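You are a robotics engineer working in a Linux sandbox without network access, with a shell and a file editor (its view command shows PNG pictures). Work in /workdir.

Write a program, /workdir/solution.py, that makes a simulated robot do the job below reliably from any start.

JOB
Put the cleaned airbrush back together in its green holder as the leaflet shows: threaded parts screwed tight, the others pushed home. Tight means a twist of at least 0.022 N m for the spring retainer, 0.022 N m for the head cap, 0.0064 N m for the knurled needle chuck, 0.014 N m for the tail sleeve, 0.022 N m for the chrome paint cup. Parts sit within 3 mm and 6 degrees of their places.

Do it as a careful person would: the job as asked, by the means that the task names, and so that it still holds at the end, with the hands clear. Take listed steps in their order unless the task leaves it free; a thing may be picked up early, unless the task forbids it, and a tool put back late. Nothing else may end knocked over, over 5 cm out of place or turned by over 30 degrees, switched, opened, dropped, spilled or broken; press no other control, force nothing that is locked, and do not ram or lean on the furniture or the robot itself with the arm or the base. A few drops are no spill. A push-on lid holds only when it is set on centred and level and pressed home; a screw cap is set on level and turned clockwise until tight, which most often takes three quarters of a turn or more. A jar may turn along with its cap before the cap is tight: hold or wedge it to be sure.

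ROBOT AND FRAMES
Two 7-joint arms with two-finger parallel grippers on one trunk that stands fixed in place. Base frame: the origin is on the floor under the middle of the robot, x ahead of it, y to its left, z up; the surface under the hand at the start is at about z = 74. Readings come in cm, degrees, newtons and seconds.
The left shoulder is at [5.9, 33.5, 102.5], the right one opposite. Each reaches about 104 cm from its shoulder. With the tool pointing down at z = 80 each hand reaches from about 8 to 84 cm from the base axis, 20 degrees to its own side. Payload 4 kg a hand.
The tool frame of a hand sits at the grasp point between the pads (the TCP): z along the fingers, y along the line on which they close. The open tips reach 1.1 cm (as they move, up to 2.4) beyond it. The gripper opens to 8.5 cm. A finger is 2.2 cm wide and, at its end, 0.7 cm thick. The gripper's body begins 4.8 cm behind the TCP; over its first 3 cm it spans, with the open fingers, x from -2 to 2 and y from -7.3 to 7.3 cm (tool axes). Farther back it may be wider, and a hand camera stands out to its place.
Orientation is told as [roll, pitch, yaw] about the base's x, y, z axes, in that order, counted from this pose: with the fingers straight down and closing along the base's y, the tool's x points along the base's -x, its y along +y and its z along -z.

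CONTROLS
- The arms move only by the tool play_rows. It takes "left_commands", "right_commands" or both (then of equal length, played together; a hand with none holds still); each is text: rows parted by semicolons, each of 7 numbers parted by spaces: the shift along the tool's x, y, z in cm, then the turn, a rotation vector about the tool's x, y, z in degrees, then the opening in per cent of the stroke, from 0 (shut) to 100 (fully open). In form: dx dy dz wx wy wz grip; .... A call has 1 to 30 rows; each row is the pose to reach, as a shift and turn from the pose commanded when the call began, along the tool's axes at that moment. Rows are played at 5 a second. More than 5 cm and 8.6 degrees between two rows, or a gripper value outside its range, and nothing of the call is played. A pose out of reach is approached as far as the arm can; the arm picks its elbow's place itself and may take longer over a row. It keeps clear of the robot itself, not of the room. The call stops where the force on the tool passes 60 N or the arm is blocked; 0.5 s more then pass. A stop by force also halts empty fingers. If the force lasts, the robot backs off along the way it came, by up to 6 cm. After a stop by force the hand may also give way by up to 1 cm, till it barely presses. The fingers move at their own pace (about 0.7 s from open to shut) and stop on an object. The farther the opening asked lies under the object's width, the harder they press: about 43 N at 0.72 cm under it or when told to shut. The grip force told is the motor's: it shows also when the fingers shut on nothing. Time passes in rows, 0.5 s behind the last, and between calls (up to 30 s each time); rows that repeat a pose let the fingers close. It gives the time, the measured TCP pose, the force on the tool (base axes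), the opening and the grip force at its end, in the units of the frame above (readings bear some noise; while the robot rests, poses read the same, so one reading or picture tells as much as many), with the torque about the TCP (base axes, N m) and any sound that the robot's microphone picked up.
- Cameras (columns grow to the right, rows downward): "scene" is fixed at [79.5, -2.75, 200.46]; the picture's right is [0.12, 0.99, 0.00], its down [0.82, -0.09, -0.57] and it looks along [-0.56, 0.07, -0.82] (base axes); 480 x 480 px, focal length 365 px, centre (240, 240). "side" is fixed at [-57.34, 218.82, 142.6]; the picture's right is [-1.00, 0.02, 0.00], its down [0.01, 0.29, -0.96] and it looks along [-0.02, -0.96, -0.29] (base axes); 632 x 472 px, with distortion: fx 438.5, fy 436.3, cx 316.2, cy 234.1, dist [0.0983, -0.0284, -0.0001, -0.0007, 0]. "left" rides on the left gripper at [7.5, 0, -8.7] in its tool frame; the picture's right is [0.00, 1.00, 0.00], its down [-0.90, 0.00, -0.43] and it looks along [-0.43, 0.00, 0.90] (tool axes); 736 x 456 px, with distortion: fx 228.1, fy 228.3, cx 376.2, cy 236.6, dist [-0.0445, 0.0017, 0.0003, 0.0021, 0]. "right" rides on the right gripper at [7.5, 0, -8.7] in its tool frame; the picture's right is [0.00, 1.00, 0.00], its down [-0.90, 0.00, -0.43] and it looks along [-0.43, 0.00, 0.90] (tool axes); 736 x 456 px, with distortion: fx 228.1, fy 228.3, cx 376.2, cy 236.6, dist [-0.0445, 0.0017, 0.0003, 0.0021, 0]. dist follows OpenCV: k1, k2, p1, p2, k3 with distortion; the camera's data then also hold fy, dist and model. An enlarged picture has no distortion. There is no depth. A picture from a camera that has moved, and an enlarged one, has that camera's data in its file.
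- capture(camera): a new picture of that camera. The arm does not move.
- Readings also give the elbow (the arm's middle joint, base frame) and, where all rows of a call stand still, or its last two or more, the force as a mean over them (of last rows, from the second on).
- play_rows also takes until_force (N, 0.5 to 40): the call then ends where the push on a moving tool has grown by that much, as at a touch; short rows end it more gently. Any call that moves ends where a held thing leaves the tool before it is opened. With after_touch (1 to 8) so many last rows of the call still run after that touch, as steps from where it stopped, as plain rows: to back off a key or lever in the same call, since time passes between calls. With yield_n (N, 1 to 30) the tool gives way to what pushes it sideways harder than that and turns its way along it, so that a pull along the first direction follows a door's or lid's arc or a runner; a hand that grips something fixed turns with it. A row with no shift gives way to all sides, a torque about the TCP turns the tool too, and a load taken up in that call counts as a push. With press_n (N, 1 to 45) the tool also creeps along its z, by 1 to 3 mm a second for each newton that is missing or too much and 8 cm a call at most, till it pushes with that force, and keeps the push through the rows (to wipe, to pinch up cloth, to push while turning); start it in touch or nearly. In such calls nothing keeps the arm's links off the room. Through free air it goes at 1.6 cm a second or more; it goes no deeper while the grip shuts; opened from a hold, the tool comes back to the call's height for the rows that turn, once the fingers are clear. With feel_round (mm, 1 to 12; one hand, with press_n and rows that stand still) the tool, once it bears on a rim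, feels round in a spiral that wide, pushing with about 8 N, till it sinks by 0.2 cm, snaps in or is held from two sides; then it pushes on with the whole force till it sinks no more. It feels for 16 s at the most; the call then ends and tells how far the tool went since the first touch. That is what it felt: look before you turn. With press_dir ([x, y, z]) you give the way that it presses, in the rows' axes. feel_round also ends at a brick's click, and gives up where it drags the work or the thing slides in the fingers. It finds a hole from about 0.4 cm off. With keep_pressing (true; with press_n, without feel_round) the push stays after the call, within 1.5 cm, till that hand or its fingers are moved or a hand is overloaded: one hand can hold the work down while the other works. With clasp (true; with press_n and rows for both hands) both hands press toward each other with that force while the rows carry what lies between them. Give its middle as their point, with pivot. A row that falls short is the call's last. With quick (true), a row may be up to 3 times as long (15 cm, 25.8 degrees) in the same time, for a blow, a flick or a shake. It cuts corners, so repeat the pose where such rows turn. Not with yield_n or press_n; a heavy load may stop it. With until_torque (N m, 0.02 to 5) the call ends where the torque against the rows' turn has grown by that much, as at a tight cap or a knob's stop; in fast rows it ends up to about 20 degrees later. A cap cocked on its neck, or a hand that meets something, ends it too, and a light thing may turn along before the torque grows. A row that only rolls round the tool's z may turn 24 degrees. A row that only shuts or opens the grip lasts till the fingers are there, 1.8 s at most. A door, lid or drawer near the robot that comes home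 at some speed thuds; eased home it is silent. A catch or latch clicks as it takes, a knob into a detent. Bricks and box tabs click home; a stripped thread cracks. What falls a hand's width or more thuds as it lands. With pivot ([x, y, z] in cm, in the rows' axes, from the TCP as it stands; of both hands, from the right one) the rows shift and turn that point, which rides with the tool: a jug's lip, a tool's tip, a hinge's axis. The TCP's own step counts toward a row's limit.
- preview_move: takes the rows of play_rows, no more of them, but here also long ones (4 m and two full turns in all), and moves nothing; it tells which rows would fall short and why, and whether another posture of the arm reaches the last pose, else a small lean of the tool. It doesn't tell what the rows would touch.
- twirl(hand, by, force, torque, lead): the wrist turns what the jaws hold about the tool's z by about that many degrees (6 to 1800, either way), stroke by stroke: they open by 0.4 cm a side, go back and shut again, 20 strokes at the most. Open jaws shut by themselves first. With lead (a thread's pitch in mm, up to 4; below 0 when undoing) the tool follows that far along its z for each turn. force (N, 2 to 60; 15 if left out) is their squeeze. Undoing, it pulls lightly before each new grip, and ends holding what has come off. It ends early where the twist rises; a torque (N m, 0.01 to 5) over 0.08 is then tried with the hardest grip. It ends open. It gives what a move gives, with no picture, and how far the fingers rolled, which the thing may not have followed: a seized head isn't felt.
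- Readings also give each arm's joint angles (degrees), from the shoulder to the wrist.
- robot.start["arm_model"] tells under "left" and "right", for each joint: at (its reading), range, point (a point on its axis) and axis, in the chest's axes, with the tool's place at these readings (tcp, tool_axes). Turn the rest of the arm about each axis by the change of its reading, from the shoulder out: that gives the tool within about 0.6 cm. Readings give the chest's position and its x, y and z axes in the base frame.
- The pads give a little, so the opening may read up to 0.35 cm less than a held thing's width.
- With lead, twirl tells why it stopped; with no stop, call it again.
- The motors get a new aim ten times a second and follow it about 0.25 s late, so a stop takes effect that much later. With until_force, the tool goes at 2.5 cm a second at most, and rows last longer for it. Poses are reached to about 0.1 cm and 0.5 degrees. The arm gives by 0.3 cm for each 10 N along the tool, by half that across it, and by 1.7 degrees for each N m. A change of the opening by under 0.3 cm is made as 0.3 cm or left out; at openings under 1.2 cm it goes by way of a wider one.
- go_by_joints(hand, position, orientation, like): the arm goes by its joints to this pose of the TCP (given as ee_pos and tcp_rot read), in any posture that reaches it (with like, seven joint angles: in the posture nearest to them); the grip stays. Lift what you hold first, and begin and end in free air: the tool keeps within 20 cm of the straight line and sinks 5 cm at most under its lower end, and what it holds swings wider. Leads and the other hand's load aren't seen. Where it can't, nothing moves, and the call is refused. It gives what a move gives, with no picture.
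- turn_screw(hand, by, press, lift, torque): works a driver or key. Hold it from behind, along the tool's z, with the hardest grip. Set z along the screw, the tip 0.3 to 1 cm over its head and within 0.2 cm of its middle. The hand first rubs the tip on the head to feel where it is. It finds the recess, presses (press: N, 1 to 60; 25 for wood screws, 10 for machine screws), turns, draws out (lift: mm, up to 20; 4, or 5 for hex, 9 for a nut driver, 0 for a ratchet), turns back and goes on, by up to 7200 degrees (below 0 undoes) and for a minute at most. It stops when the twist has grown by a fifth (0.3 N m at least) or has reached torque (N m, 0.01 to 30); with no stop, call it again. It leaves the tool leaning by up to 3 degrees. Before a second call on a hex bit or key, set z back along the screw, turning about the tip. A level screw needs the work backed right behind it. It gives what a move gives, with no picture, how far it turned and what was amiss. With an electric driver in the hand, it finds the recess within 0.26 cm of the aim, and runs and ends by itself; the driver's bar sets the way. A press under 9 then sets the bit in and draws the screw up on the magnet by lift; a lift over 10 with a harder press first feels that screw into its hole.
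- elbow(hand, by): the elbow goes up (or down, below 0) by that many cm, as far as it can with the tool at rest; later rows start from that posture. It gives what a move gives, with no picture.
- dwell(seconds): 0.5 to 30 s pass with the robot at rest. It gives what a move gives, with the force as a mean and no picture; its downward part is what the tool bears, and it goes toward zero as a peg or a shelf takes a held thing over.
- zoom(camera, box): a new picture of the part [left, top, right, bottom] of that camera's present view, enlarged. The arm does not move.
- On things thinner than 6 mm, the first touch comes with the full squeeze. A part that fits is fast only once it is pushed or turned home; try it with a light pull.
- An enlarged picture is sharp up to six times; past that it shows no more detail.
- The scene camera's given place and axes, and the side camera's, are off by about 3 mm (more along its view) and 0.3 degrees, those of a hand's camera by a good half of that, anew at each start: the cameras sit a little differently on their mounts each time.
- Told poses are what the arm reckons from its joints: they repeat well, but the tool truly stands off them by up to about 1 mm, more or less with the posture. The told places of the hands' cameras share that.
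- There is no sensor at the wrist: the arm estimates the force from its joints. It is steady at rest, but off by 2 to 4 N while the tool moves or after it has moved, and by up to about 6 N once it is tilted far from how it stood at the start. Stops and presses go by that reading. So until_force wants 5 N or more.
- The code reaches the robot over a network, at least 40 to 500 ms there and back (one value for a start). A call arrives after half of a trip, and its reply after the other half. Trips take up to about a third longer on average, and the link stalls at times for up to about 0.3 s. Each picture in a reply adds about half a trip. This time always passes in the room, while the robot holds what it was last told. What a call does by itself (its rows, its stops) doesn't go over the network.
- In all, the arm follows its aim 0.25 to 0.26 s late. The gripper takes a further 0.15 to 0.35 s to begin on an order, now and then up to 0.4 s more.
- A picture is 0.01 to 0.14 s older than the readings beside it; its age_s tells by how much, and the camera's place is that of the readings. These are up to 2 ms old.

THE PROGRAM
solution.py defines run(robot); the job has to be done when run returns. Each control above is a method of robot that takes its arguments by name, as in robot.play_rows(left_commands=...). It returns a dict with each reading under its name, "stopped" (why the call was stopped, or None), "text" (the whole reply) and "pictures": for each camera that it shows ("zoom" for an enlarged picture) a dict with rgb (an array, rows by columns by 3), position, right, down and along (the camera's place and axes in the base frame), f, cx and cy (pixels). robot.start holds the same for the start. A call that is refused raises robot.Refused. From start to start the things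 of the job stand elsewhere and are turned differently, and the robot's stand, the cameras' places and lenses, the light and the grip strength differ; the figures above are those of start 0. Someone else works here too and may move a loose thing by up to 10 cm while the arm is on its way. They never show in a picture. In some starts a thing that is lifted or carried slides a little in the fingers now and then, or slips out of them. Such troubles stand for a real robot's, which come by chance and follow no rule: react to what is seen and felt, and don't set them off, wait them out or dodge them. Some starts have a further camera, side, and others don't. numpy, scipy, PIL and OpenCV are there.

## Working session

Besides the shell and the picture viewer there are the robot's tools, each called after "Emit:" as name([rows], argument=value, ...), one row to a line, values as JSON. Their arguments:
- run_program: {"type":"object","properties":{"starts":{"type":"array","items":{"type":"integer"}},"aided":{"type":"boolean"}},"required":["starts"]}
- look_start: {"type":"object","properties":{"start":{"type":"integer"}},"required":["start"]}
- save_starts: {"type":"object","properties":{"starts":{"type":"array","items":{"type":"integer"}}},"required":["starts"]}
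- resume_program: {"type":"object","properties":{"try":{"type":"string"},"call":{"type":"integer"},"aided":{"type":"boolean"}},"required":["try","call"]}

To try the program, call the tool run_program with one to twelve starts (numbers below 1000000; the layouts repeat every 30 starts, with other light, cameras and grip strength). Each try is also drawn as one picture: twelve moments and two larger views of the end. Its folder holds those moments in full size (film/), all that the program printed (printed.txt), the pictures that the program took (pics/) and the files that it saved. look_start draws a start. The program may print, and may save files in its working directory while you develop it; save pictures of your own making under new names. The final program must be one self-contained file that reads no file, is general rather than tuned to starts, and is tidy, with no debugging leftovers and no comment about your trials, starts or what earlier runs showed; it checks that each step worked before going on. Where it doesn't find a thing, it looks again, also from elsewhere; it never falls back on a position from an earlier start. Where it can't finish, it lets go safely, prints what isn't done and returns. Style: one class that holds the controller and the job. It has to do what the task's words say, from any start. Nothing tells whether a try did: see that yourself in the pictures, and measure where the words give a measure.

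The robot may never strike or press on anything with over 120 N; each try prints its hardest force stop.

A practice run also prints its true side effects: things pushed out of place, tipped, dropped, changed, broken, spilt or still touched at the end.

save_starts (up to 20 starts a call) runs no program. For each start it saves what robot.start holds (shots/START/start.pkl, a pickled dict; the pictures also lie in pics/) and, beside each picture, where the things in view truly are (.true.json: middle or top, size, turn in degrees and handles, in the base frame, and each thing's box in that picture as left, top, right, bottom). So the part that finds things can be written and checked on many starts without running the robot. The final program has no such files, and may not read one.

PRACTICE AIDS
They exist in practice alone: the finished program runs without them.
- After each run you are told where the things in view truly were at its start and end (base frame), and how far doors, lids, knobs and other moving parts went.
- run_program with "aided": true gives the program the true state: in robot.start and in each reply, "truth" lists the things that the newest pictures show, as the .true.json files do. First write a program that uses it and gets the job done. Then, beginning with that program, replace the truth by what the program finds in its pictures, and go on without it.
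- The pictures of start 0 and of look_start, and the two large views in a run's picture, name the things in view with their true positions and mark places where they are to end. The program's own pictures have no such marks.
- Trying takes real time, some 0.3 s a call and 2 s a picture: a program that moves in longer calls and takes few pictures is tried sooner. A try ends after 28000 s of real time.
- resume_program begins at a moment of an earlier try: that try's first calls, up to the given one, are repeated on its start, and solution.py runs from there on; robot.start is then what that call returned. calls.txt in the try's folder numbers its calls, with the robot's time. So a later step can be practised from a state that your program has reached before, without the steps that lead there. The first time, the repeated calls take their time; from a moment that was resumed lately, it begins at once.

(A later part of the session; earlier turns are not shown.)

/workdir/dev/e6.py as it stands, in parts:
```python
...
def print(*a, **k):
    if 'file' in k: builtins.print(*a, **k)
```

Emit:
run_program(starts=[51,55,57,72,54,52,63,50,56,58,36,44], aided=false)

```text
start 51: the program ran to its end; ended at 2145 s after 883 calls; force stops 0; side effects: none; picture: runs/065_start51/film.png
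truly, at the start (base frame, cm): airbrush holder middle [52.8, 0.0, 78.5], turned -178.0 degrees; bare airbrush barrel middle [42.0, 3.2, 75.5], turned -1.0 degrees; trigger button middle [41.5, -8.0, 77.1], turned -91.0 degrees; needle tube middle [48.5, -8.2, 77.1], turned -91.0 degrees; spring retainer middle [41.4, -15.0, 76.9], turned -91.0 degrees; head cap middle [53.5, 14.7, 77.2], turned -91.0 degrees; long needle middle [48.2, -22.1, 80.8], turned -91.0 degrees; knurled needle chuck middle [48.4, -15.2, 77.1], turned -91.0 degrees; tail sleeve middle [55.4, -15.3, 77.7], turned -91.0 degrees; chrome paint cup middle [55.1, 27.4, 76.0], turned 122.0 degrees; paint cup lid middle [62.3, 20.6, 75.8], turned -111.0 degrees; airbrush board middle [51.3, 3.3, 76.7], turned -91.0 degrees
truly, at the end (base frame, cm): airbrush holder middle [39.8, 12.5, 78.5], turned -95.0 degrees; bare airbrush barrel middle [39.8, 12.9, 80.6], turned 46.0 degrees; trigger button middle [39.8, 12.5, 83.3], turned -52.0 degrees; needle tube middle [39.4, 9.9, 82.1], turned 173.0 degrees; spring retainer middle [39.4, 9.3, 82.1], turned 173.0 degrees; brass nozzle middle [40.3, 17.4, 82.0], turned -7.0 degrees; head cap middle [40.4, 17.6, 82.0], turned 173.0 degrees; long needle middle [39.7, 11.7, 82.1], turned -7.0 degrees; knurled needle chuck middle [39.2, 7.7, 82.1], turned 173.0 degrees; tail sleeve middle [39.0, 6.0, 82.1], turned 173.0 degrees; chrome paint cup middle [40.0, 14.6, 84.7], turned -150.0 degrees; paint cup lid middle [62.3, 20.6, 75.8], turned -111.0 degrees; airbrush board middle [51.3, 3.3, 76.7], turned -91.0 degrees; airbrush leaflet middle [79.0, -4.2, 87.3], turned -96.0 degrees
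cut off by the practice time limit; not done ['cup', 'lid']

start 55: the program ran to its end; ended at 2324 s after 961 calls; force stops 0; side effects: none; picture: runs/065_start55/film.png
truly, at the start (base frame, cm): airbrush holder middle [49.1, 2.9, 78.5], turned 41.0 degrees; bare airbrush barrel middle [32.7, 3.2, 75.5], turned 0.0 degrees; return spring middle [46.5, -8.0, 77.0], turned -90.0 degrees; trigger button middle [32.5, -8.0, 77.1], turned -90.0 degrees; needle tube middle [39.5, -8.0, 77.1], turned -90.0 degrees; spring retainer middle [32.5, -15.0, 76.9], turned -90.0 degrees; brass nozzle middle [36.0, 15.0, 77.3], turned -90.0 degrees; head cap middle [44.0, 15.0, 77.2], turned -90.0 degrees; long needle middle [39.5, -21.9, 80.8], turned -90.0 degrees; knurled needle chuck middle [39.5, -15.0, 77.1], turned -90.0 degrees; tail sleeve middle [46.5, -15.0, 77.7], turned -90.0 degrees; chrome paint cup middle [30.4, 24.6, 76.0], turned -89.0 degrees; paint cup lid middle [36.3, -5.2, 75.8], turned 84.0 degrees; airbrush leaflet middle [69.6, 8.7, 87.3], turned -85.0 degrees; airbrush board middle [42.0, 3.5, 76.7], turned -90.0 degrees
truly, at the end (base frame, cm): airbrush holder middle [30.2, 12.4, 78.5], turned -94.0 degrees; bare airbrush barrel middle [30.3, 12.8, 80.6], turned 51.0 degrees; return spring middle [30.2, 10.7, 82.0], turned 177.0 degrees; trigger button middle [30.3, 12.4, 83.3], turned -79.0 degrees; needle tube middle [30.1, 9.7, 82.1], turned 177.0 degrees; spring retainer middle [30.1, 9.2, 82.1], turned 177.0 degrees; brass nozzle middle [30.5, 17.3, 82.0], turned -3.0 degrees; head cap middle [30.5, 17.5, 82.0], turned 177.0 degrees; long needle middle [30.2, 11.8, 82.0], turned -3.0 degrees; knurled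 needle chuck middle [30.0, 7.5, 82.1], turned 177.0 degrees; tail sleeve middle [29.9, 5.9, 82.1], turned 177.0 degrees; chrome paint cup middle [30.4, 14.5, 84.6], turned -112.0 degrees; paint cup lid middle [51.8, 27.6, 75.8], turned 84.0 degrees; airbrush board middle [42.0, 3.5, 76.7], turned -90.0 degrees; airbrush leaflet middle [69.6, 8.7, 87.3], turned -85.0 degrees
cut off by the practice time limit; not done ['cup', 'lid']

start 57: the program ran to its end; ended at 2462 s after 923 calls; force stops 0; side effects: none; picture: runs/065_start57/film.png
truly, at the start (base frame, cm): airbrush holder middle [55.9, -1.8, 78.5], turned 6.0 degrees; bare airbrush barrel middle [40.6, -6.2, 75.5], turned -2.0 degrees; return spring middle [54.0, -17.9, 77.0], turned -92.0 degrees; trigger button middle [40.0, -17.4, 77.1], turned -92.0 degrees; needle tube middle [47.0, -17.6, 77.1], turned -92.0 degrees; spring retainer middle [39.7, -24.4, 76.9], turned -92.0 degrees; head cap middle [52.3, 5.2, 77.2], turned -92.0 degrees; long needle middle [46.4, -31.6, 80.8], turned -92.0 degrees; knurled needle chuck middle [46.7, -24.6, 77.1], turned -92.0 degrees; tail sleeve middle [53.7, -24.9, 77.7], turned -92.0 degrees; chrome paint cup middle [37.3, 12.1, 76.0], turned 85.0 degrees; paint cup lid middle [55.6, 18.5, 75.8], turned -45.0 degrees; airbrush board middle [49.9, -6.2, 76.7], turned -92.0 degrees; airbrush leaflet middle [79.0, -14.7, 87.3], turned -97.0 degrees
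truly, at the end (base frame, cm): airbrush holder middle [38.5, 2.9, 78.5], turned -96.0 degrees; bare airbrush barrel middle [38.5, 3.3, 80.6], turned -159.0 degrees; return spring middle [38.3, 1.2, 82.0], turned 175.0 degrees; trigger button middle [38.4, 2.9, 83.3], turned -10.0 degrees; needle tube middle [38.2, 0.2, 82.1], turned 175.0 degrees; spring retainer middle [38.1, -0.3, 82.1], turned 175.0 degrees; brass nozzle middle [38.9, 7.8, 82.1], turned -5.0 degrees; head cap middle [38.9, 8.0, 82.1], turned 175.0 degrees; long needle middle [38.3, 2.1, 82.1], turned -5.0 degrees; knurled needle chuck middle [38.0, -1.9, 82.1], turned 175.0 degrees; tail sleeve middle [37.8, -3.6, 82.1], turned 175.0 degrees; chrome paint cup middle [38.6, 5.0, 84.7], turned 50.0 degrees; paint cup lid middle [55.6, 18.4, 75.8], turned -45.0 degrees; airbrush board middle [49.9, -6.3, 76.7], turned -92.0 degrees; airbrush leaflet middle [79.0, -14.7, 87.3], turned -97.0 degrees
cut off by the practice time limit; not done ['cup', 'lid']

start 72: the program ran to its end; ended at 2417 s after 958 calls; force stops 0; side effects: none; picture: runs/065_start72/film.png
truly, at the start (base frame, cm): airbrush holder middle [55.8, -5.3, 78.5], turned -131.0 degrees; bare airbrush barrel middle [42.7, -6.8, 75.5], turned 0.0 degrees; return spring middle [56.5, -18.0, 77.0], turned -90.0 degrees; trigger button middle [42.5, -18.0, 77.1], turned -90.0 degrees; needle tube middle [49.5, -18.0, 77.1], turned -90.0 degrees; spring retainer middle [42.5, -25.0, 76.9], turned -90.0 degrees; brass nozzle middle [46.0, 5.0, 77.3], turned -90.0 degrees; head cap middle [54.0, 5.0, 77.2], turned -90.0 degrees; long needle middle [49.5, -31.9, 80.8], turned -90.0 degrees; knurled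 needle chuck middle [49.5, -25.0, 77.1], turned -90.0 degrees; tail sleeve middle [56.5, -25.0, 77.7], turned -90.0 degrees; chrome paint cup middle [39.3, -17.9, 76.0], turned -36.0 degrees; paint cup lid middle [38.5, 3.2, 75.8], turned 173.0 degrees; airbrush board middle [52.0, -6.5, 76.7], turned -90.0 degrees; orange t-shirt middle [77.3, -60.2, 77.6], its own corners (two of the hem, then the upper outer ends) [[77.8, -68.1, 74.5], [76.9, -60.9, 74.5], [87.1, -55.2, 74.5], [69.6, -65.7, 74.5]], the middle of its top edge [79.6, -51.8, 74.9], 21% lying open; shirt basket middle [78.2, -60.5, 77.5], turned 0.0 degrees
truly, at the end (base frame, cm): airbrush holder middle [40.2, 2.5, 78.5], turned -94.0 degrees; bare airbrush barrel middle [40.2, 2.9, 80.6], turned 49.0 degrees; return spring middle [40.1, 0.8, 82.0], turned 177.0 degrees; trigger button middle [40.2, 2.5, 83.3], turned -78.0 degrees; needle tube middle [40.1, -0.2, 82.1], turned 177.0 degrees; spring retainer middle [40.0, -0.8, 82.1], turned 177.0 degrees; brass nozzle middle [40.5, 7.4, 82.0], turned -3.0 degrees; head cap middle [40.5, 7.6, 82.0], turned 177.0 degrees; long needle middle [40.2, 1.9, 82.0], turned 177.0 degrees; knurled needle chuck middle [39.9, -2.4, 82.1], turned 177.0 degrees; tail sleeve middle [39.8, -4.0, 82.1], turned 177.0 degrees; chrome paint cup middle [40.3, 4.6, 84.7], turned 55.0 degrees; paint cup lid middle [52.0, 24.6, 75.8], turned 172.0 degrees; airbrush board middle [52.0, -6.5, 76.7], turned -90.0 degrees; airbrush leaflet middle [80.5, -2.8, 87.3], turned -82.0 degrees
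cut off by the practice time limit; not done ['cup', 'lid']

start 54: the program ran to its end; ended at 2081 s after 902 calls; force stops 0; side effects: ab cup is still touched; picture: runs/065_start54/film.png
truly, at the start (base frame, cm): airbrush holder middle [53.0, 8.5, 78.5], turned -90.0 degrees; bare airbrush barrel middle [42.7, 8.2, 75.5], turned 0.0 degrees; return spring middle [56.5, -3.0, 77.0], turned -90.0 degrees; trigger button middle [42.5, -3.0, 77.1], turned -90.0 degrees; needle tube middle [49.5, -3.0, 77.1], turned -90.0 degrees; spring retainer middle [42.5, -10.0, 76.9], turned -90.0 degrees; brass nozzle middle [46.0, 20.0, 77.3], turned -90.0 degrees; head cap middle [54.0, 20.0, 77.2], turned -90.0 degrees; long needle middle [49.5, -16.9, 80.8], turned -90.0 degrees; knurled needle chuck middle [49.5, -10.0, 77.1], turned -90.0 degrees; tail sleeve middle [56.5, -10.0, 77.7], turned -90.0 degrees; chrome paint cup middle [41.7, 24.6, 76.0], turned -43.0 degrees; paint cup lid middle [63.7, 5.4, 75.8], turned 69.0 degrees; airbrush board middle [52.0, 8.5, 76.7], turned -90.0 degrees; airbrush leaflet middle [79.1, 11.6, 87.3], turned -91.0 degrees
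truly, at the end (base frame, cm): airbrush holder middle [40.3, 17.4, 78.5], turned -94.0 degrees; bare airbrush barrel middle [40.3, 17.8, 80.6], turned -154.0 degrees; trigger button middle [40.3, 17.4, 83.3], turned -78.0 degrees; needle tube middle [40.1, 14.7, 82.1], turned 176.0 degrees; spring retainer middle [40.1, 14.2, 82.1], turned 176.0 degrees; head cap middle [40.6, 22.5, 82.1], turned 176.0 degrees; long needle middle [40.2, 16.6, 82.1], turned -4.0 degrees; knurled needle chuck middle [40.0, 12.5, 82.1], turned 176.0 degrees; tail sleeve middle [39.9, 10.9, 82.1], turned 176.0 degrees; chrome paint cup middle [56.9, 2.9, 93.0], turned -150.0 degrees; paint cup lid middle [51.8, 39.5, 75.8], turned 69.0 degrees; airbrush board middle [52.0, 8.5, 76.7], turned -90.0 degrees; airbrush leaflet middle [79.1, 11.6, 87.3], turned -91.0 degrees
cut off by the practice time limit; not done ['cup', 'lid']

start 52: the program ran to its end; ended at 2013 s after 848 calls; force stops 0; side effects: ab cup is still touched; picture: runs/065_start52/film.png
truly, at the start (base frame, cm): airbrush holder middle [60.6, -13.2, 78.5], turned -5.0 degrees; bare airbrush barrel middle [47.0, -12.1, 75.5], turned 0.0 degrees; return spring middle [60.8, -23.3, 77.0], turned -90.0 degrees; trigger button middle [46.8, -23.3, 77.1], turned -90.0 degrees; needle tube middle [53.8, -23.3, 77.1], turned -90.0 degrees; spring retainer middle [46.8, -30.3, 76.9], turned -90.0 degrees; head cap middle [58.3, -0.3, 77.2], turned -90.0 degrees; long needle middle [53.7, -37.2, 80.8], turned -90.0 degrees; knurled needle chuck middle [53.8, -30.3, 77.1], turned -90.0 degrees; tail sleeve middle [60.8, -30.3, 77.7], turned -90.0 degrees; chrome paint cup middle [48.4,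 10.0, 76.0], turned -72.0 degrees; paint cup lid middle [60.7, 11.6, 75.8], turned -26.0 degrees; airbrush board middle [56.3, -11.8, 76.7], turned -90.0 degrees; airbrush leaflet middle [85.8, -11.1, 87.3], turned -102.0 degrees
truly, at the end (base frame, cm): airbrush holder middle [44.5, -2.7, 78.5], turned -94.0 degrees; bare airbrush barrel middle [44.4, -2.3, 80.6], turned -154.0 degrees; return spring middle [44.3, -4.4, 82.0], turned 176.0 degrees; trigger button middle [44.4, -2.7, 83.3], turned 101.0 degrees; needle tube middle [44.2, -5.4, 82.1], turned 176.0 degrees; spring retainer middle [44.2, -6.0, 82.1], turned 176.0 degrees; head cap middle [44.7, 2.4, 82.1], turned 176.0 degrees; long needle middle [44.4, -3.5, 82.1], turned -4.0 degrees; knurled needle chuck middle [44.1, -7.6, 82.1], turned 176.0 degrees; tail sleeve middle [44.0, -9.3, 82.1], turned 176.0 degrees; chrome paint cup middle [54.3, -13.4, 89.8], turned -166.0 degrees; paint cup lid middle [60.7, 11.6, 75.8], turned -26.0 degrees; airbrush board middle [56.3, -11.8, 76.7], turned -90.0 degrees; airbrush leaflet middle [85.8, -11.1, 87.3], turned -102.0 degrees
cut off by the practice time limit; not done ['cup', 'lid']

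start 63: the program ran to its end; ended at 1927 s after 825 calls; force stops 0; side effects: ab body is still touched; picture: runs/065_start63/film.png
truly, at the start (base frame, cm): airbrush holder middle [46.3, 8.5, 78.5], turned 168.0 degrees; bare airbrush barrel middle [32.7, 8.2, 75.5], turned 0.0 degrees; return spring middle [46.5, -3.0, 77.0], turned -90.0 degrees; trigger button middle [32.5, -3.0, 77.1], turned -90.0 degrees; needle tube middle [39.5, -3.0, 77.1], turned -90.0 degrees; spring retainer middle [32.5, -10.0, 76.9], turned -90.0 degrees; brass nozzle middle [36.0, 20.0, 77.3], turned -90.0 degrees; head cap middle [44.0, 20.0, 77.2], turned -90.0 degrees; long needle middle [39.5, -16.9, 80.8], turned -90.0 degrees; knurled needle chuck middle [39.5, -10.0, 77.1], turned -90.0 degrees; tail sleeve middle [46.5, -10.0, 77.7], turned -90.0 degrees; chrome paint cup middle [29.6, 1.4, 76.0], turned 19.0 degrees; paint cup lid middle [25.8, 16.4, 75.4], turned -92.0 degrees; airbrush leaflet middle [70.4, 7.7, 87.3], turned -90.0 degrees; airbrush board middle [42.0, 8.5, 76.7], turned -90.0 degrees; orange t-shirt middle [67.3, -45.2, 77.6], its own corners (two of the hem, then the upper outer ends) [[67.8, -53.1, 74.5], [66.9, -45.9, 74.5], [77.1, -40.2, 74.5], [59.6, -50.7, 74.5]], the middle of its top edge [69.6, -36.8, 74.9], 21% lying open
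truly, at the end (base frame, cm): airbrush holder middle [30.3, 17.5, 78.5], turned -94.0 degrees; bare airbrush barrel middle [30.3, 17.9, 80.6], turned 8.0 degrees; return spring middle [30.1, 15.8, 82.0], turned 176.0 degrees; trigger button middle [30.3, 17.5, 83.3], turned -82.0 degrees; needle tube middle [30.1, 14.8, 82.1], turned 176.0 degrees; spring retainer middle [30.0, 14.2, 82.1], turned 176.0 degrees; head cap middle [30.7, 22.6, 82.1], turned 176.0 degrees; long needle middle [30.2, 16.8, 82.0], turned -4.0 degrees; knurled needle chuck middle [29.9, 12.6, 82.1], turned 176.0 degrees; tail sleeve middle [29.7, 10.8, 82.1], turned -4.0 degrees; chrome paint cup middle [47.1, 35.9, 76.1], turned 21.0 degrees; paint cup lid middle [51.9, 32.2, 76.3], turned -92.0 degrees; airbrush board middle [42.0, 8.6, 76.7], turned -90.0 degrees; airbrush leaflet middle [70.4, 7.7, 87.3], turned -90.0 degrees
cut off by the practice time limit; not done ['tail', 'cup', 'lid']

start 50: the program ran to its end; ended at 2406 s after 971 calls; force stops 0; side effects: ab cup is still touched; picture: runs/065_start50/film.png
truly, at the start (base frame, cm): airbrush holder middle [47.6, -3.3, 78.5], turned -15.0 degrees; bare airbrush barrel middle [35.4, -6.9, 75.5], turned -2.0 degrees; return spring middle [48.8, -18.5, 77.0], turned -92.0 degrees; trigger button middle [34.8, -18.1, 77.1], turned -92.0 degrees; needle tube middle [41.8, -18.3, 77.1], turned -92.0 degrees; spring retainer middle [34.6, -25.1, 76.9], turned -92.0 degrees; brass nozzle middle [39.0, 4.8, 77.3], turned -92.0 degrees; head cap middle [47.0, 4.5, 77.2], turned -92.0 degrees; long needle middle [41.3, -32.2, 80.8], turned -92.0 degrees; knurled needle chuck middle [41.6, -25.3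, 77.1], turned -92.0 degrees; tail sleeve middle [48.6, -25.5, 77.7], turned -92.0 degrees; chrome paint cup middle [50.7, 6.9, 76.0], turned -105.0 degrees; paint cup lid middle [32.5, 1.4, 75.8], turned 78.0 degrees; airbrush board middle [44.7, -6.9, 76.7], turned -92.0 degrees; airbrush leaflet middle [74.5, -3.6, 87.3], turned -87.0 degrees; orange t-shirt middle [72.3, -60.2, 77.6], its own corners (two of the hem, then the upper outer ends) [[72.8, -68.1, 74.5], [71.9, -60.9, 74.5], [82.1, -55.2, 74.5], [64.6, -65.7, 74.5]], the middle of its top edge [74.6, -51.8, 74.9], 21% lying open
truly, at the end (base frame, cm): airbrush holder middle [33.0, 2.3, 78.5], turned -96.0 degrees; bare airbrush barrel middle [33.1, 2.7, 80.6], turned -157.0 degrees; return spring middle [32.8, 0.6, 82.0], turned 175.0 degrees; trigger button middle [33.0, 2.3, 83.3], turned -49.0 degrees; needle tube middle [32.8, -0.4, 82.1], turned 175.0 degrees; spring retainer middle [32.7, -0.9, 82.1], turned 175.0 degrees; brass nozzle middle [33.5, 7.2, 82.1], turned -5.0 degrees; head cap middle [33.5, 7.4, 82.1], turned 175.0 degrees; long needle middle [33.0, 1.7, 82.0], turned -5.0 degrees; knurled needle chuck middle [32.5, -2.6, 82.1], turned 175.0 degrees; tail sleeve middle [32.4, -4.2, 82.1], turned 175.0 degrees; chrome paint cup middle [33.3, 4.4, 85.6], turned -114.0 degrees; paint cup lid middle [50.3, 19.8, 75.8], turned 78.0 degrees; airbrush board middle [44.7, -6.9, 76.7], turned -92.0 degrees; airbrush leaflet middle [74.5, -3.6, 87.3], turned -87.0 degrees
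Trouble: the barrel doesn't go into the holder.
Trouble: the cup had to be moved first.
cut off by the practice time limit; not done ['cup', 'lid']

start 56: the program ran to its end; ended at 2408 s after 998 calls; force stops 0; side effects: none; picture: runs/065_start56/film.png
truly, at the start (base frame, cm): airbrush holder middle [44.1, 2.9, 78.5], turned -110.0 degrees; bare airbrush barrel middle [30.9, 2.6, 75.5], turned 1.0 degrees; return spring middle [44.9, -8.3, 77.0], turned -89.0 degrees; trigger button middle [30.9, -8.6, 77.1], turned -89.0 degrees; needle tube middle [37.9, -8.5, 77.1], turned -89.0 degrees; spring retainer middle [31.0, -15.6, 76.9], turned -89.0 degrees; brass nozzle middle [34.0, 14.5, 77.3], turned -89.0 degrees; head cap middle [42.0, 14.6, 77.2], turned -89.0 degrees; long needle middle [38.1, -22.4, 80.8], turned -89.0 degrees; knurled needle chuck middle [38.0, -15.5, 77.1], turned -89.0 degrees; tail sleeve middle [45.0, -15.3, 77.7], turned -89.0 degrees; chrome paint cup middle [49.6, 26.6, 76.0], turned -176.0 degrees; paint cup lid middle [31.8, -4.1, 75.8], turned 61.0 degrees; airbrush board middle [40.2, 3.1, 76.7], turned -89.0 degrees; airbrush leaflet middle [69.2, -4.2, 87.3], turned -90.0 degrees; orange t-shirt middle [67.3, -50.2, 77.6], its own corners (two of the hem, then the upper outer ends) [[67.8, -58.1, 74.5], [66.9, -50.9, 74.5], [77.1, -45.2, 74.5], [59.6, -55.7, 74.5]], the middle of its top edge [69.6, -41.8, 74.9], 21% lying open
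truly, at the end (base frame, cm): airbrush holder middle [28.2, 11.9, 78.5], turned -94.0 degrees; bare airbrush barrel middle [28.3, 12.3, 80.6], turned 52.0 degrees; return spring middle [28.2, 10.1, 82.0], turned 177.0 degrees; trigger button middle [28.3, 11.8, 83.3], turned -82.0 degrees; needle tube middle [28.1, 9.2, 82.1], turned 177.0 degrees; spring retainer middle [28.1, 8.6, 82.1], turned 177.0 degrees; head cap middle [28.6, 16.9, 82.0], turned 177.0 degrees; long needle middle [28.2, 11.0, 82.1], turned -3.0 degrees; knurled needle chuck middle [28.0, 7.0, 82.1], turned 177.0 degrees; tail sleeve middle [27.9, 5.3, 82.1], turned 177.0 degrees; chrome paint cup middle [28.4, 14.0, 84.6], turned -105.0 degrees; paint cup lid middle [28.4, 14.0, 86.7], turned -18.0 degrees; airbrush board middle [40.2, 3.1, 76.7], turned -89.0 degrees; airbrush leaflet middle [69.2, -4.2, 87.3], turned -90.0 degrees
The airbrush is together in its holder.

start 58: the program ran to its end; ended at 2279 s after 841 calls; force stops 0; side effects: none; picture: runs/065_start58/film.png
truly, at the start (base frame, cm): airbrush holder middle [51.0, -2.1, 78.5], turned 18.0 degrees; bare airbrush barrel middle [35.6, -0.9, 75.5], turned 1.0 degrees; return spring middle [49.6, -11.9, 77.0], turned -89.0 degrees; trigger button middle [35.6, -12.1, 77.1], turned -89.0 degrees; needle tube middle [42.6, -12.0, 77.1], turned -89.0 degrees; spring retainer middle [35.7, -19.1, 76.9], turned -89.0 degrees; brass nozzle middle [38.6, 10.9, 77.3], turned -89.0 degrees; head cap middle [46.6, 11.1, 77.2], turned -89.0 degrees; long needle middle [42.8, -25.9, 80.8], turned -89.0 degrees; knurled needle chuck middle [42.7, -19.0, 77.1], turned -89.0 degrees; tail sleeve middle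 [49.7, -18.9, 77.7], turned -89.0 degrees; chrome paint cup middle [47.9, 23.1, 76.0], turned -11.0 degrees; paint cup lid middle [55.1, 17.2, 75.8], turned 137.0 degrees; airbrush board middle [44.9, -0.5, 76.7], turned -89.0 degrees; airbrush leaflet middle [76.2, -3.8, 87.3], turned -82.0 degrees
truly, at the end (base frame, cm): airbrush holder middle [32.9, 8.3, 78.5], turned -93.0 degrees; bare airbrush barrel middle [32.9, 8.8, 80.6], turned -153.0 degrees; return spring middle [32.8, 6.6, 82.0], turned 178.0 degrees; trigger button middle [32.9, 8.3, 83.3], turned -111.0 degrees; needle tube middle [32.8, 5.7, 82.1], turned 178.0 degrees; spring retainer middle [32.8, 5.1, 82.1], turned 178.0 degrees; head cap middle [33.1, 13.4, 82.1], turned 178.0 degrees; long needle middle [32.9, 7.7, 82.0], turned -2.0 degrees; knurled needle chuck middle [32.7, 3.5, 82.1], turned 178.0 degrees; tail sleeve middle [32.6, 1.8, 82.1], turned 178.0 degrees; chrome paint cup middle [46.3, 23.5, 76.6], turned 165.0 degrees; paint cup lid middle [55.1, 17.3, 75.8], turned 137.0 degrees; airbrush board middle [44.9, -0.4, 76.7], turned -89.0 degrees; airbrush leaflet middle [76.2, -3.8, 87.3], turned -82.0 degrees
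Trouble: the cup has left the fingers.
cut off by the practice time limit; not done ['cup', 'lid']

start 36: the program ran to its end; ended at 2298 s after 981 calls; force stops 0; side effects: none; picture: runs/065_start36/film.png
truly, at the start (base frame, cm): airbrush holder middle [51.7, 3.7, 78.5], turned -45.0 degrees; bare airbrush barrel middle [40.6, 5.3, 75.5], turned 0.0 degrees; return spring middle [54.4, -5.9, 77.0], turned -90.0 degrees; trigger button middle [40.4, -6.0, 77.1], turned -90.0 degrees; needle tube middle [47.4, -5.9, 77.1], turned -90.0 degrees; spring retainer middle [40.4, -12.9, 76.9], turned -90.0 degrees; brass nozzle middle [43.8, 17.1, 77.3], turned -90.0 degrees; head cap middle [51.8, 17.1, 77.2], turned -90.0 degrees; long needle middle [47.4, -19.8, 80.8], turned -90.0 degrees; knurled needle chuck middle [47.4, -12.9, 77.1], turned -90.0 degrees; tail sleeve middle [54.4, -12.9, 77.7], turned -90.0 degrees; chrome paint cup middle [44.2, 29.3, 76.0], turned -107.0 degrees; paint cup lid middle [39.5, -1.6, 75.8], turned 20.0 degrees; airbrush board middle [49.8, 5.6, 76.7], turned -90.0 degrees; airbrush leaflet middle [76.1, 0.8, 87.3], turned -92.0 degrees
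truly, at the end (base frame, cm): airbrush holder middle [38.0, 14.5, 78.5], turned -94.0 degrees; bare airbrush barrel middle [38.1, 14.9, 80.6], turned 161.0 degrees; trigger button middle [38.0, 14.5, 83.3], turned -80.0 degrees; needle tube middle [37.8, 11.8, 82.1], turned 174.0 degrees; spring retainer middle [37.7, 11.3, 82.1], turned 174.0 degrees; brass nozzle middle [38.5, 19.4, 82.0], turned -5.0 degrees; head cap middle [38.5, 19.6, 82.0], turned 175.0 degrees; long needle middle [38.0, 13.9, 82.0], turned -6.0 degrees; knurled needle chuck middle [37.5, 9.6, 82.1], turned 175.0 degrees; tail sleeve middle [37.4, 8.0, 82.1], turned 175.0 degrees; chrome paint cup middle [38.2, 16.6, 84.7], turned -75.0 degrees; paint cup lid middle [58.7, 37.7, 75.8], turned 20.0 degrees; airbrush board middle [49.8, 5.6, 76.7], turned -90.0 degrees; airbrush leaflet middle [76.1, 0.8, 87.3], turned -92.0 degrees
cut off by the practice time limit; not done ['cup', 'lid']

start 44: the program ran to its end; ended at 2841 s after 1048 calls; force stops 0; side effects: ab body is still touched; picture: runs/065_start44/film.png
truly, at the start (base frame, cm): airbrush holder middle [47.7, 1.3, 78.5], turned -30.0 degrees; bare airbrush barrel middle [31.7, -1.1, 75.5], turned 2.0 degrees; return spring middle [45.8, -11.9, 77.0], turned -88.0 degrees; trigger button middle [31.8, -12.3, 77.1], turned -88.0 degrees; needle tube middle [38.8, -12.1, 77.1], turned -88.0 degrees; spring retainer middle [32.0, -19.3, 76.9], turned -88.0 degrees; brass nozzle middle [34.6, 10.8, 77.3], turned -88.0 degrees; head cap middle [42.6, 11.0, 77.2], turned -88.0 degrees; long needle middle [39.1, -26.1, 80.8], turned -88.0 degrees; knurled needle chuck middle [39.0, -19.1, 77.1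], turned -88.0 degrees; tail sleeve middle [46.0, -18.9, 77.7], turned -88.0 degrees; chrome paint cup middle [39.0, 17.4, 76.0], turned 142.0 degrees; paint cup lid middle [28.8, 23.0, 75.8], turned 25.0 degrees; airbrush leaflet middle [67.4, -11.7, 87.3], turned -90.0 degrees; airbrush board middle [41.0, -0.6, 76.7], turned -88.0 degrees; orange t-shirt middle [67.3, -55.2, 77.6], its own corners (two of the hem, then the upper outer ends) [[67.8, -63.1, 74.5], [66.9, -55.9, 74.5], [77.1, -50.2, 74.5], [59.6, -60.7, 74.5]], the middle of its top edge [69.6, -46.8, 74.9], 21% lying open
truly, at the end (base frame, cm): airbrush holder middle [28.7, 8.1, 78.5], turned -93.0 degrees; bare airbrush barrel middle [28.7, 8.5, 80.6], turned -6.0 degrees; return spring middle [28.6, 6.4, 82.0], turned 177.0 degrees; trigger button middle [28.7, 8.1, 83.3], turned -119.0 degrees; needle tube middle [28.5, 5.4, 82.1], turned 177.0 degrees; spring retainer middle [28.5, 4.8, 82.1], turned 177.0 degrees; head cap middle [28.9, 13.2, 82.1], turned 177.0 degrees; long needle middle [28.6, 7.3, 82.1], turned -3.0 degrees; knurled needle chuck middle [28.4, 3.2, 82.1], turned 177.0 degrees; tail sleeve middle [45.9, -18.9, 77.7], turned -88.0 degrees; chrome paint cup middle [38.9, 17.4, 76.1], turned 147.0 degrees; paint cup lid middle [45.0, 26.6, 75.8], turned 25.0 degrees; airbrush board middle [40.9, -0.6, 76.7], turned -88.0 degrees; airbrush leaflet middle [67.4, -11.7, 87.3], turned -90.0 degrees
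Trouble: the trigger isn't on the barrel.
Trouble: the fingers meet something at the trigger.
Trouble: the trigger had to be moved first.
cut off by the practice time limit; not done ['chuck', 'tail', 'cup', 'lid']
```

```bash
cd /workdir; ls -la --time-style=full-iso runs/065_start56/ | head; for s in 51 55 57 72 54 52 63 50 56 58 36 44; do echo "== $s: $(grep -c . runs/065_start$s/log.txt)"; grep "== state" runs/065_start$s/log.txt | tail -1 | cut -c1-90; tail -3 runs/065_start$s/log.txt | cut -c1-170; done
```

```text
total 1552
drwxr-xr-x   4 agent agent    4096 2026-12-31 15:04:36.188474516 +0000 .
drwxr-xr-x 183 agent agent    4096 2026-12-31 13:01:25.048121173 +0000 ..
-rw-r--r--   1 agent agent   21529 1970-01-01 00:00:00.000000000 +0000 calls.txt
drwxr-xr-x   2 agent agent    4096 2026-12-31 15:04:36.096474512 +0000 film
-rw-r--r--   1 agent agent 1113665 1970-01-01 00:00:00.000000000 +0000 film.png
-rw-r--r--   1 agent agent   39453 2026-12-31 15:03:42.996147399 +0000 log.txt
drwxr-xr-x   2 agent agent   12288 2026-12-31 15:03:38.222683206 +0000 pics
-rw-r--r--   1 agent agent      40 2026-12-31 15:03:39.894963668 +0000 printed.txt
-rw-r--r--   1 agent agent  125380 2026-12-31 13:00:49.891934964 +0000 solution.py
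== 51: 618
#883 == state end real 7665 cpu 150 sim 2145 [36.8, 58.39, 115.8] [14.3, -0.91, 128.4]
    #881 >> strokes: 2
    #883 >> strokes: 2
#883 == state end real 7665 cpu 150 sim 2145 [36.8, 58.39, 115.8] [14.3, -0.91, 128.4]
== 55: 676
#961 == state end real 7687 cpu 168 sim 2324 [35.1, 60.22, 116.2] [9.29, -4.01, 132.79]
    #959 >> strokes: 2
    #961 >> fingers rolled: 22.0 | strokes: 2 | stopped: the twist at the wrist rose to the torque asked for
#961 == state end real 7687 cpu 168 sim 2324 [35.1, 60.22, 116.2] [9.29, -4.01, 132.79]
== 57: 645
#923 == state end real 7739 cpu 154 sim 2462 [42.38, 48.89, 116.29] [13.7, -6.29, 134.1]
    #921 >> strokes: 2
    #923 >> strokes: 2
#923 == state end real 7739 cpu 154 sim 2462 [42.38, 48.89, 116.29] [13.7, -6.29, 134.1]
== 72: 670
#958 == state end real 7731 cpu 167 sim 2417 [42.5, 48.49, 116.5] [14.8, -5.9, 133.4]
    #956 >> strokes: 2
    #958 >> strokes: 2
#958 == state end real 7731 cpu 167 sim 2417 [42.5, 48.49, 116.5] [14.8, -5.9, 133.4]
== 54: 616
#902 == state end real 7730 cpu 149 sim 2081 [29.2, 55.89, 129.1] [44.0, -37.7, 119.89]
  #900 == state watch real 7723 cpu 149 sim 2076 [27.9, 28.2, 138.1] [43.99, -37.7, 120.01]
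  #900 watch left cup
#902 == state end real 7730 cpu 149 sim 2081 [29.2, 55.89, 129.1] [44.0, -37.7, 119.89]
== 52: 601
#848 == state end real 7689 cpu 142 sim 2013 [18.3, -4.09, 118.1] [36.69, -56.59, 119.1]
      #842 REFUSED go_by_joints it found no way there; nothing moved {'hand': 'left', 'position': [53.500771828480744, -11.997172008915967, 93.85896735327255], 'orientati
      #846 grasp right cup
#848 == state end real 7689 cpu 142 sim 2013 [18.3, -4.09, 118.1] [36.69, -56.59, 119.1]
== 63: 584
#825 == state end real 7694 cpu 143 sim 1926 [10.81, 12.71, 138.99] [46.8, -40.9, 95.7]
    #823 >> strokes: 2
    #825 >> strokes: 2
#825 == state end real 7694 cpu 143 sim 1926 [10.81, 12.71, 138.99] [46.8, -40.9, 95.7]
== 50: 701
#971 == state end real 7692 cpu 186 sim 2406 [43.02, 47.7, 116.01] [11.39, -11.42, 138.2]
  #968 == state enter real 7680 cpu 185 sim 2392 [43.02, 47.7, 116.01] [9.5, -8.68, 136.58]
  #968 enter right cup
#971 == state end real 7692 cpu 186 sim 2406 [43.02, 47.7, 116.01] [11.39, -11.42, 138.2]
== 56: 724
#998 == state end real 7372 cpu 180 sim 2408 [3.5, 21.3, 142.9] [43.49, -37.71, 121.1]
    #995 -> short 0.04 [28.4  14.01 86.67] t0.0 h274.7  barrel [28.27 11.86 82.08] 
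#996 recover
#998 == state end real 7372 cpu 180 sim 2408 [3.5, 21.3, 142.9] [43.49, -37.71, 121.1]
== 58: 617
#841 == state end real 7695 cpu 152 sim 2257 [13.2, 16.1, 140.4] [13.89, -14.89, 139.7]
    #841 -> none at [ 49.95 -18.88  74.9 ] 
  #841 recognise left
#841 == state end real 7695 cpu 152 sim 2257 [13.2, 16.1, 140.4] [13.89, -14.89, 139.7]
== 36: 676
#981 == state end real 7749 cpu 181 sim 2298 [34.59, 60.67, 115.99] [13.4, -0.29, 127.9]
    #979 >> strokes: 2
    #981 >> strokes: 2
#981 == state end real 7749 cpu 181 sim 2298 [34.59, 60.67, 115.99] [13.4, -0.29, 127.9]
== 44: 750
#1048 == state end real 7688 cpu 295 sim 2841 [7.79, 10.59, 138.11] [41.29, -54.61, 94.7]
    #1046 >> strokes: 2
    #1048 >> strokes: 2
#1048 == state end real 7688 cpu 295 sim 2841 [7.79, 10.59, 138.11] [41.29, -54.61, 94.7]
```

```bash
cd /workdir; cat src/*.py > solution.py; python3 -m py_compile solution.py && echo built; cmp solution.py final_candidate.py && echo same_as_candidate; diff <(cat src/[0-8]*.py) <(head -n $(cat src/[0-8]*.py | wc -l) runs/065_start56/solution.py) && echo same_code_as_tested; tail -5 solution.py
for s in 51 55 57 72 54 52 63 50 56 58 36 44; do python3 - <<E
L=open('runs/065_start$s/calls.txt').read().split('\n')
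idx=[i for i,l in enumerate(L) if 'twirl' in l]
g=[];p=-9
for i in idx:
    if i-p>5: g.append(0)
    g[-1]+=1;p=i
T=open('runs/065_start$s/log.txt').read()
print($s,g,'cracks',T.lower().count('crack'),'thud',T.lower().count('thud'))
E
done; echo; grep -n "fit_part cup" -A70 runs/065_start58/log.txt | cut -c1-190 | head -90
```

```text
built
same_as_candidate
same_code_as_tested
        self.recover(keep=False)


def run(robot):
    AirbrushJob(robot).work()
51 [14, 15, 15, 15, 5] cracks 0 thud 0
55 [15, 15, 15, 15, 14] cracks 0 thud 0
57 [15, 15, 15, 15, 7] cracks 0 thud 0
72 [2, 14, 16, 15, 16, 7] cracks 0 thud 0
54 [15, 14, 15, 15] cracks 0 thud 0
52 [15, 15, 15, 15] cracks 0 thud 0
63 [14, 15, 15, 2] cracks 0 thud 0
50 [15, 15, 15, 15] cracks 0 thud 0
56 [15, 15, 15, 15, 15] cracks 0 thud 0
58 [14, 15, 15, 15] cracks 0 thud 0
36 [2, 15, 15, 14, 15, 4] cracks 0 thud 0
44 [15, 15, 13] cracks 0 thud 0

580:#795 fit_part cup
581-  #795 take cup
582-    #795 pick_up cup
583-      #801 grasp left cup
584-        #812 locate cup
585-          #812 fit121 locate s0.55 by [-0.03  0.04 -0.21] [ 0.1  6.4 -1.9] 1.4s
586-          #812 fit122 locate s0.66 by [ 0.2  -0.01  0.14] [-0.2 -5.2  2.1] 0.8s
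587-          #812 -> [47.97 23.08 76.15] t68.3 h168.9 
588-        #816 locate cup
589-          #816 fit123 locate s0.57 by [0.04 0.01 0.  ] [0. 0. 0.] 0.3s
590-          #816 -> [48.02 23.08 76.15] t68.3 h168.9 
591-        #818 squeeze left cup 1.08 True
592-          #819 -> l [50.08, 22.66, 77.4] F [-1.3 -0.2 -1.6] w 1.08 46 [0.0, 0.0, 168.8] [  47.   52.   54.  106.  126.  -52. -135.]
593-    #820 == state hand_over real 7647 cpu 137 sim 2238 [28.59, 9.39, 129.0] [20.21, -22.6, 140.71]
594-    #820 hand_over left
595-      #821 >> stopped in row 4 (left hand): the held thing left the tool; the commanded pose is now the measured one
596-      #821 TROUBLE the cup has left the fingers ['rise', 'move', 'play', 'check_hold']
597-      #821  l [50.07, 22.68, 85.84] F [ 0.  -1.1 -1.2] w 0.0 37 [0.1, 0.1, 168.8] [  51.   44.   62.  102.  135.  -62. -141.]
598-      #821  r [45.56, -40.47, 105.92] F [-0.6  1.1 -1.2] w 3.08 0 [0.2, 0.2, 0.0] [ 40.  24.  74.  90. 157. -84.  36.]
599-#821 recover
600-#825 set_up
601-  #825 look_at_seat cup
602-  #825 == state overview real 7654 cpu 137 sim 2246 [22.31, 11.99, 135.1] [20.18, -22.6, 140.71]
603-  #825 overview 17
604-  #829 recognise left
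605-    #831 -> cup s0.44 [46.45 23.09 76.03] t41.3 h240.6 
606-  #831 recognise right
607-    #833 -> cup s0.33 [32.82  8.23 77.78] t97.1 h356.5 
608-  #833 recognise right
609-    #835 -> cup s0.25 [33.49  4.62 77.49] t56.7 h97.0 
610-  #835 recognise right
611-    #837 -> none at [29.4  2.7 74.9] 
612-  #837 recognise right
613-    #839 -> none at [55.6 15.6 74.9] 
614-  #839 recognise right
615-    #841 -> none at [ 49.95 -18.88  74.9 ] 
616-  #841 recognise left
617-#841 == state end real 7695 cpu 152 sim 2257 [13.2, 16.1, 140.4] [13.89, -14.89, 139.7]
```

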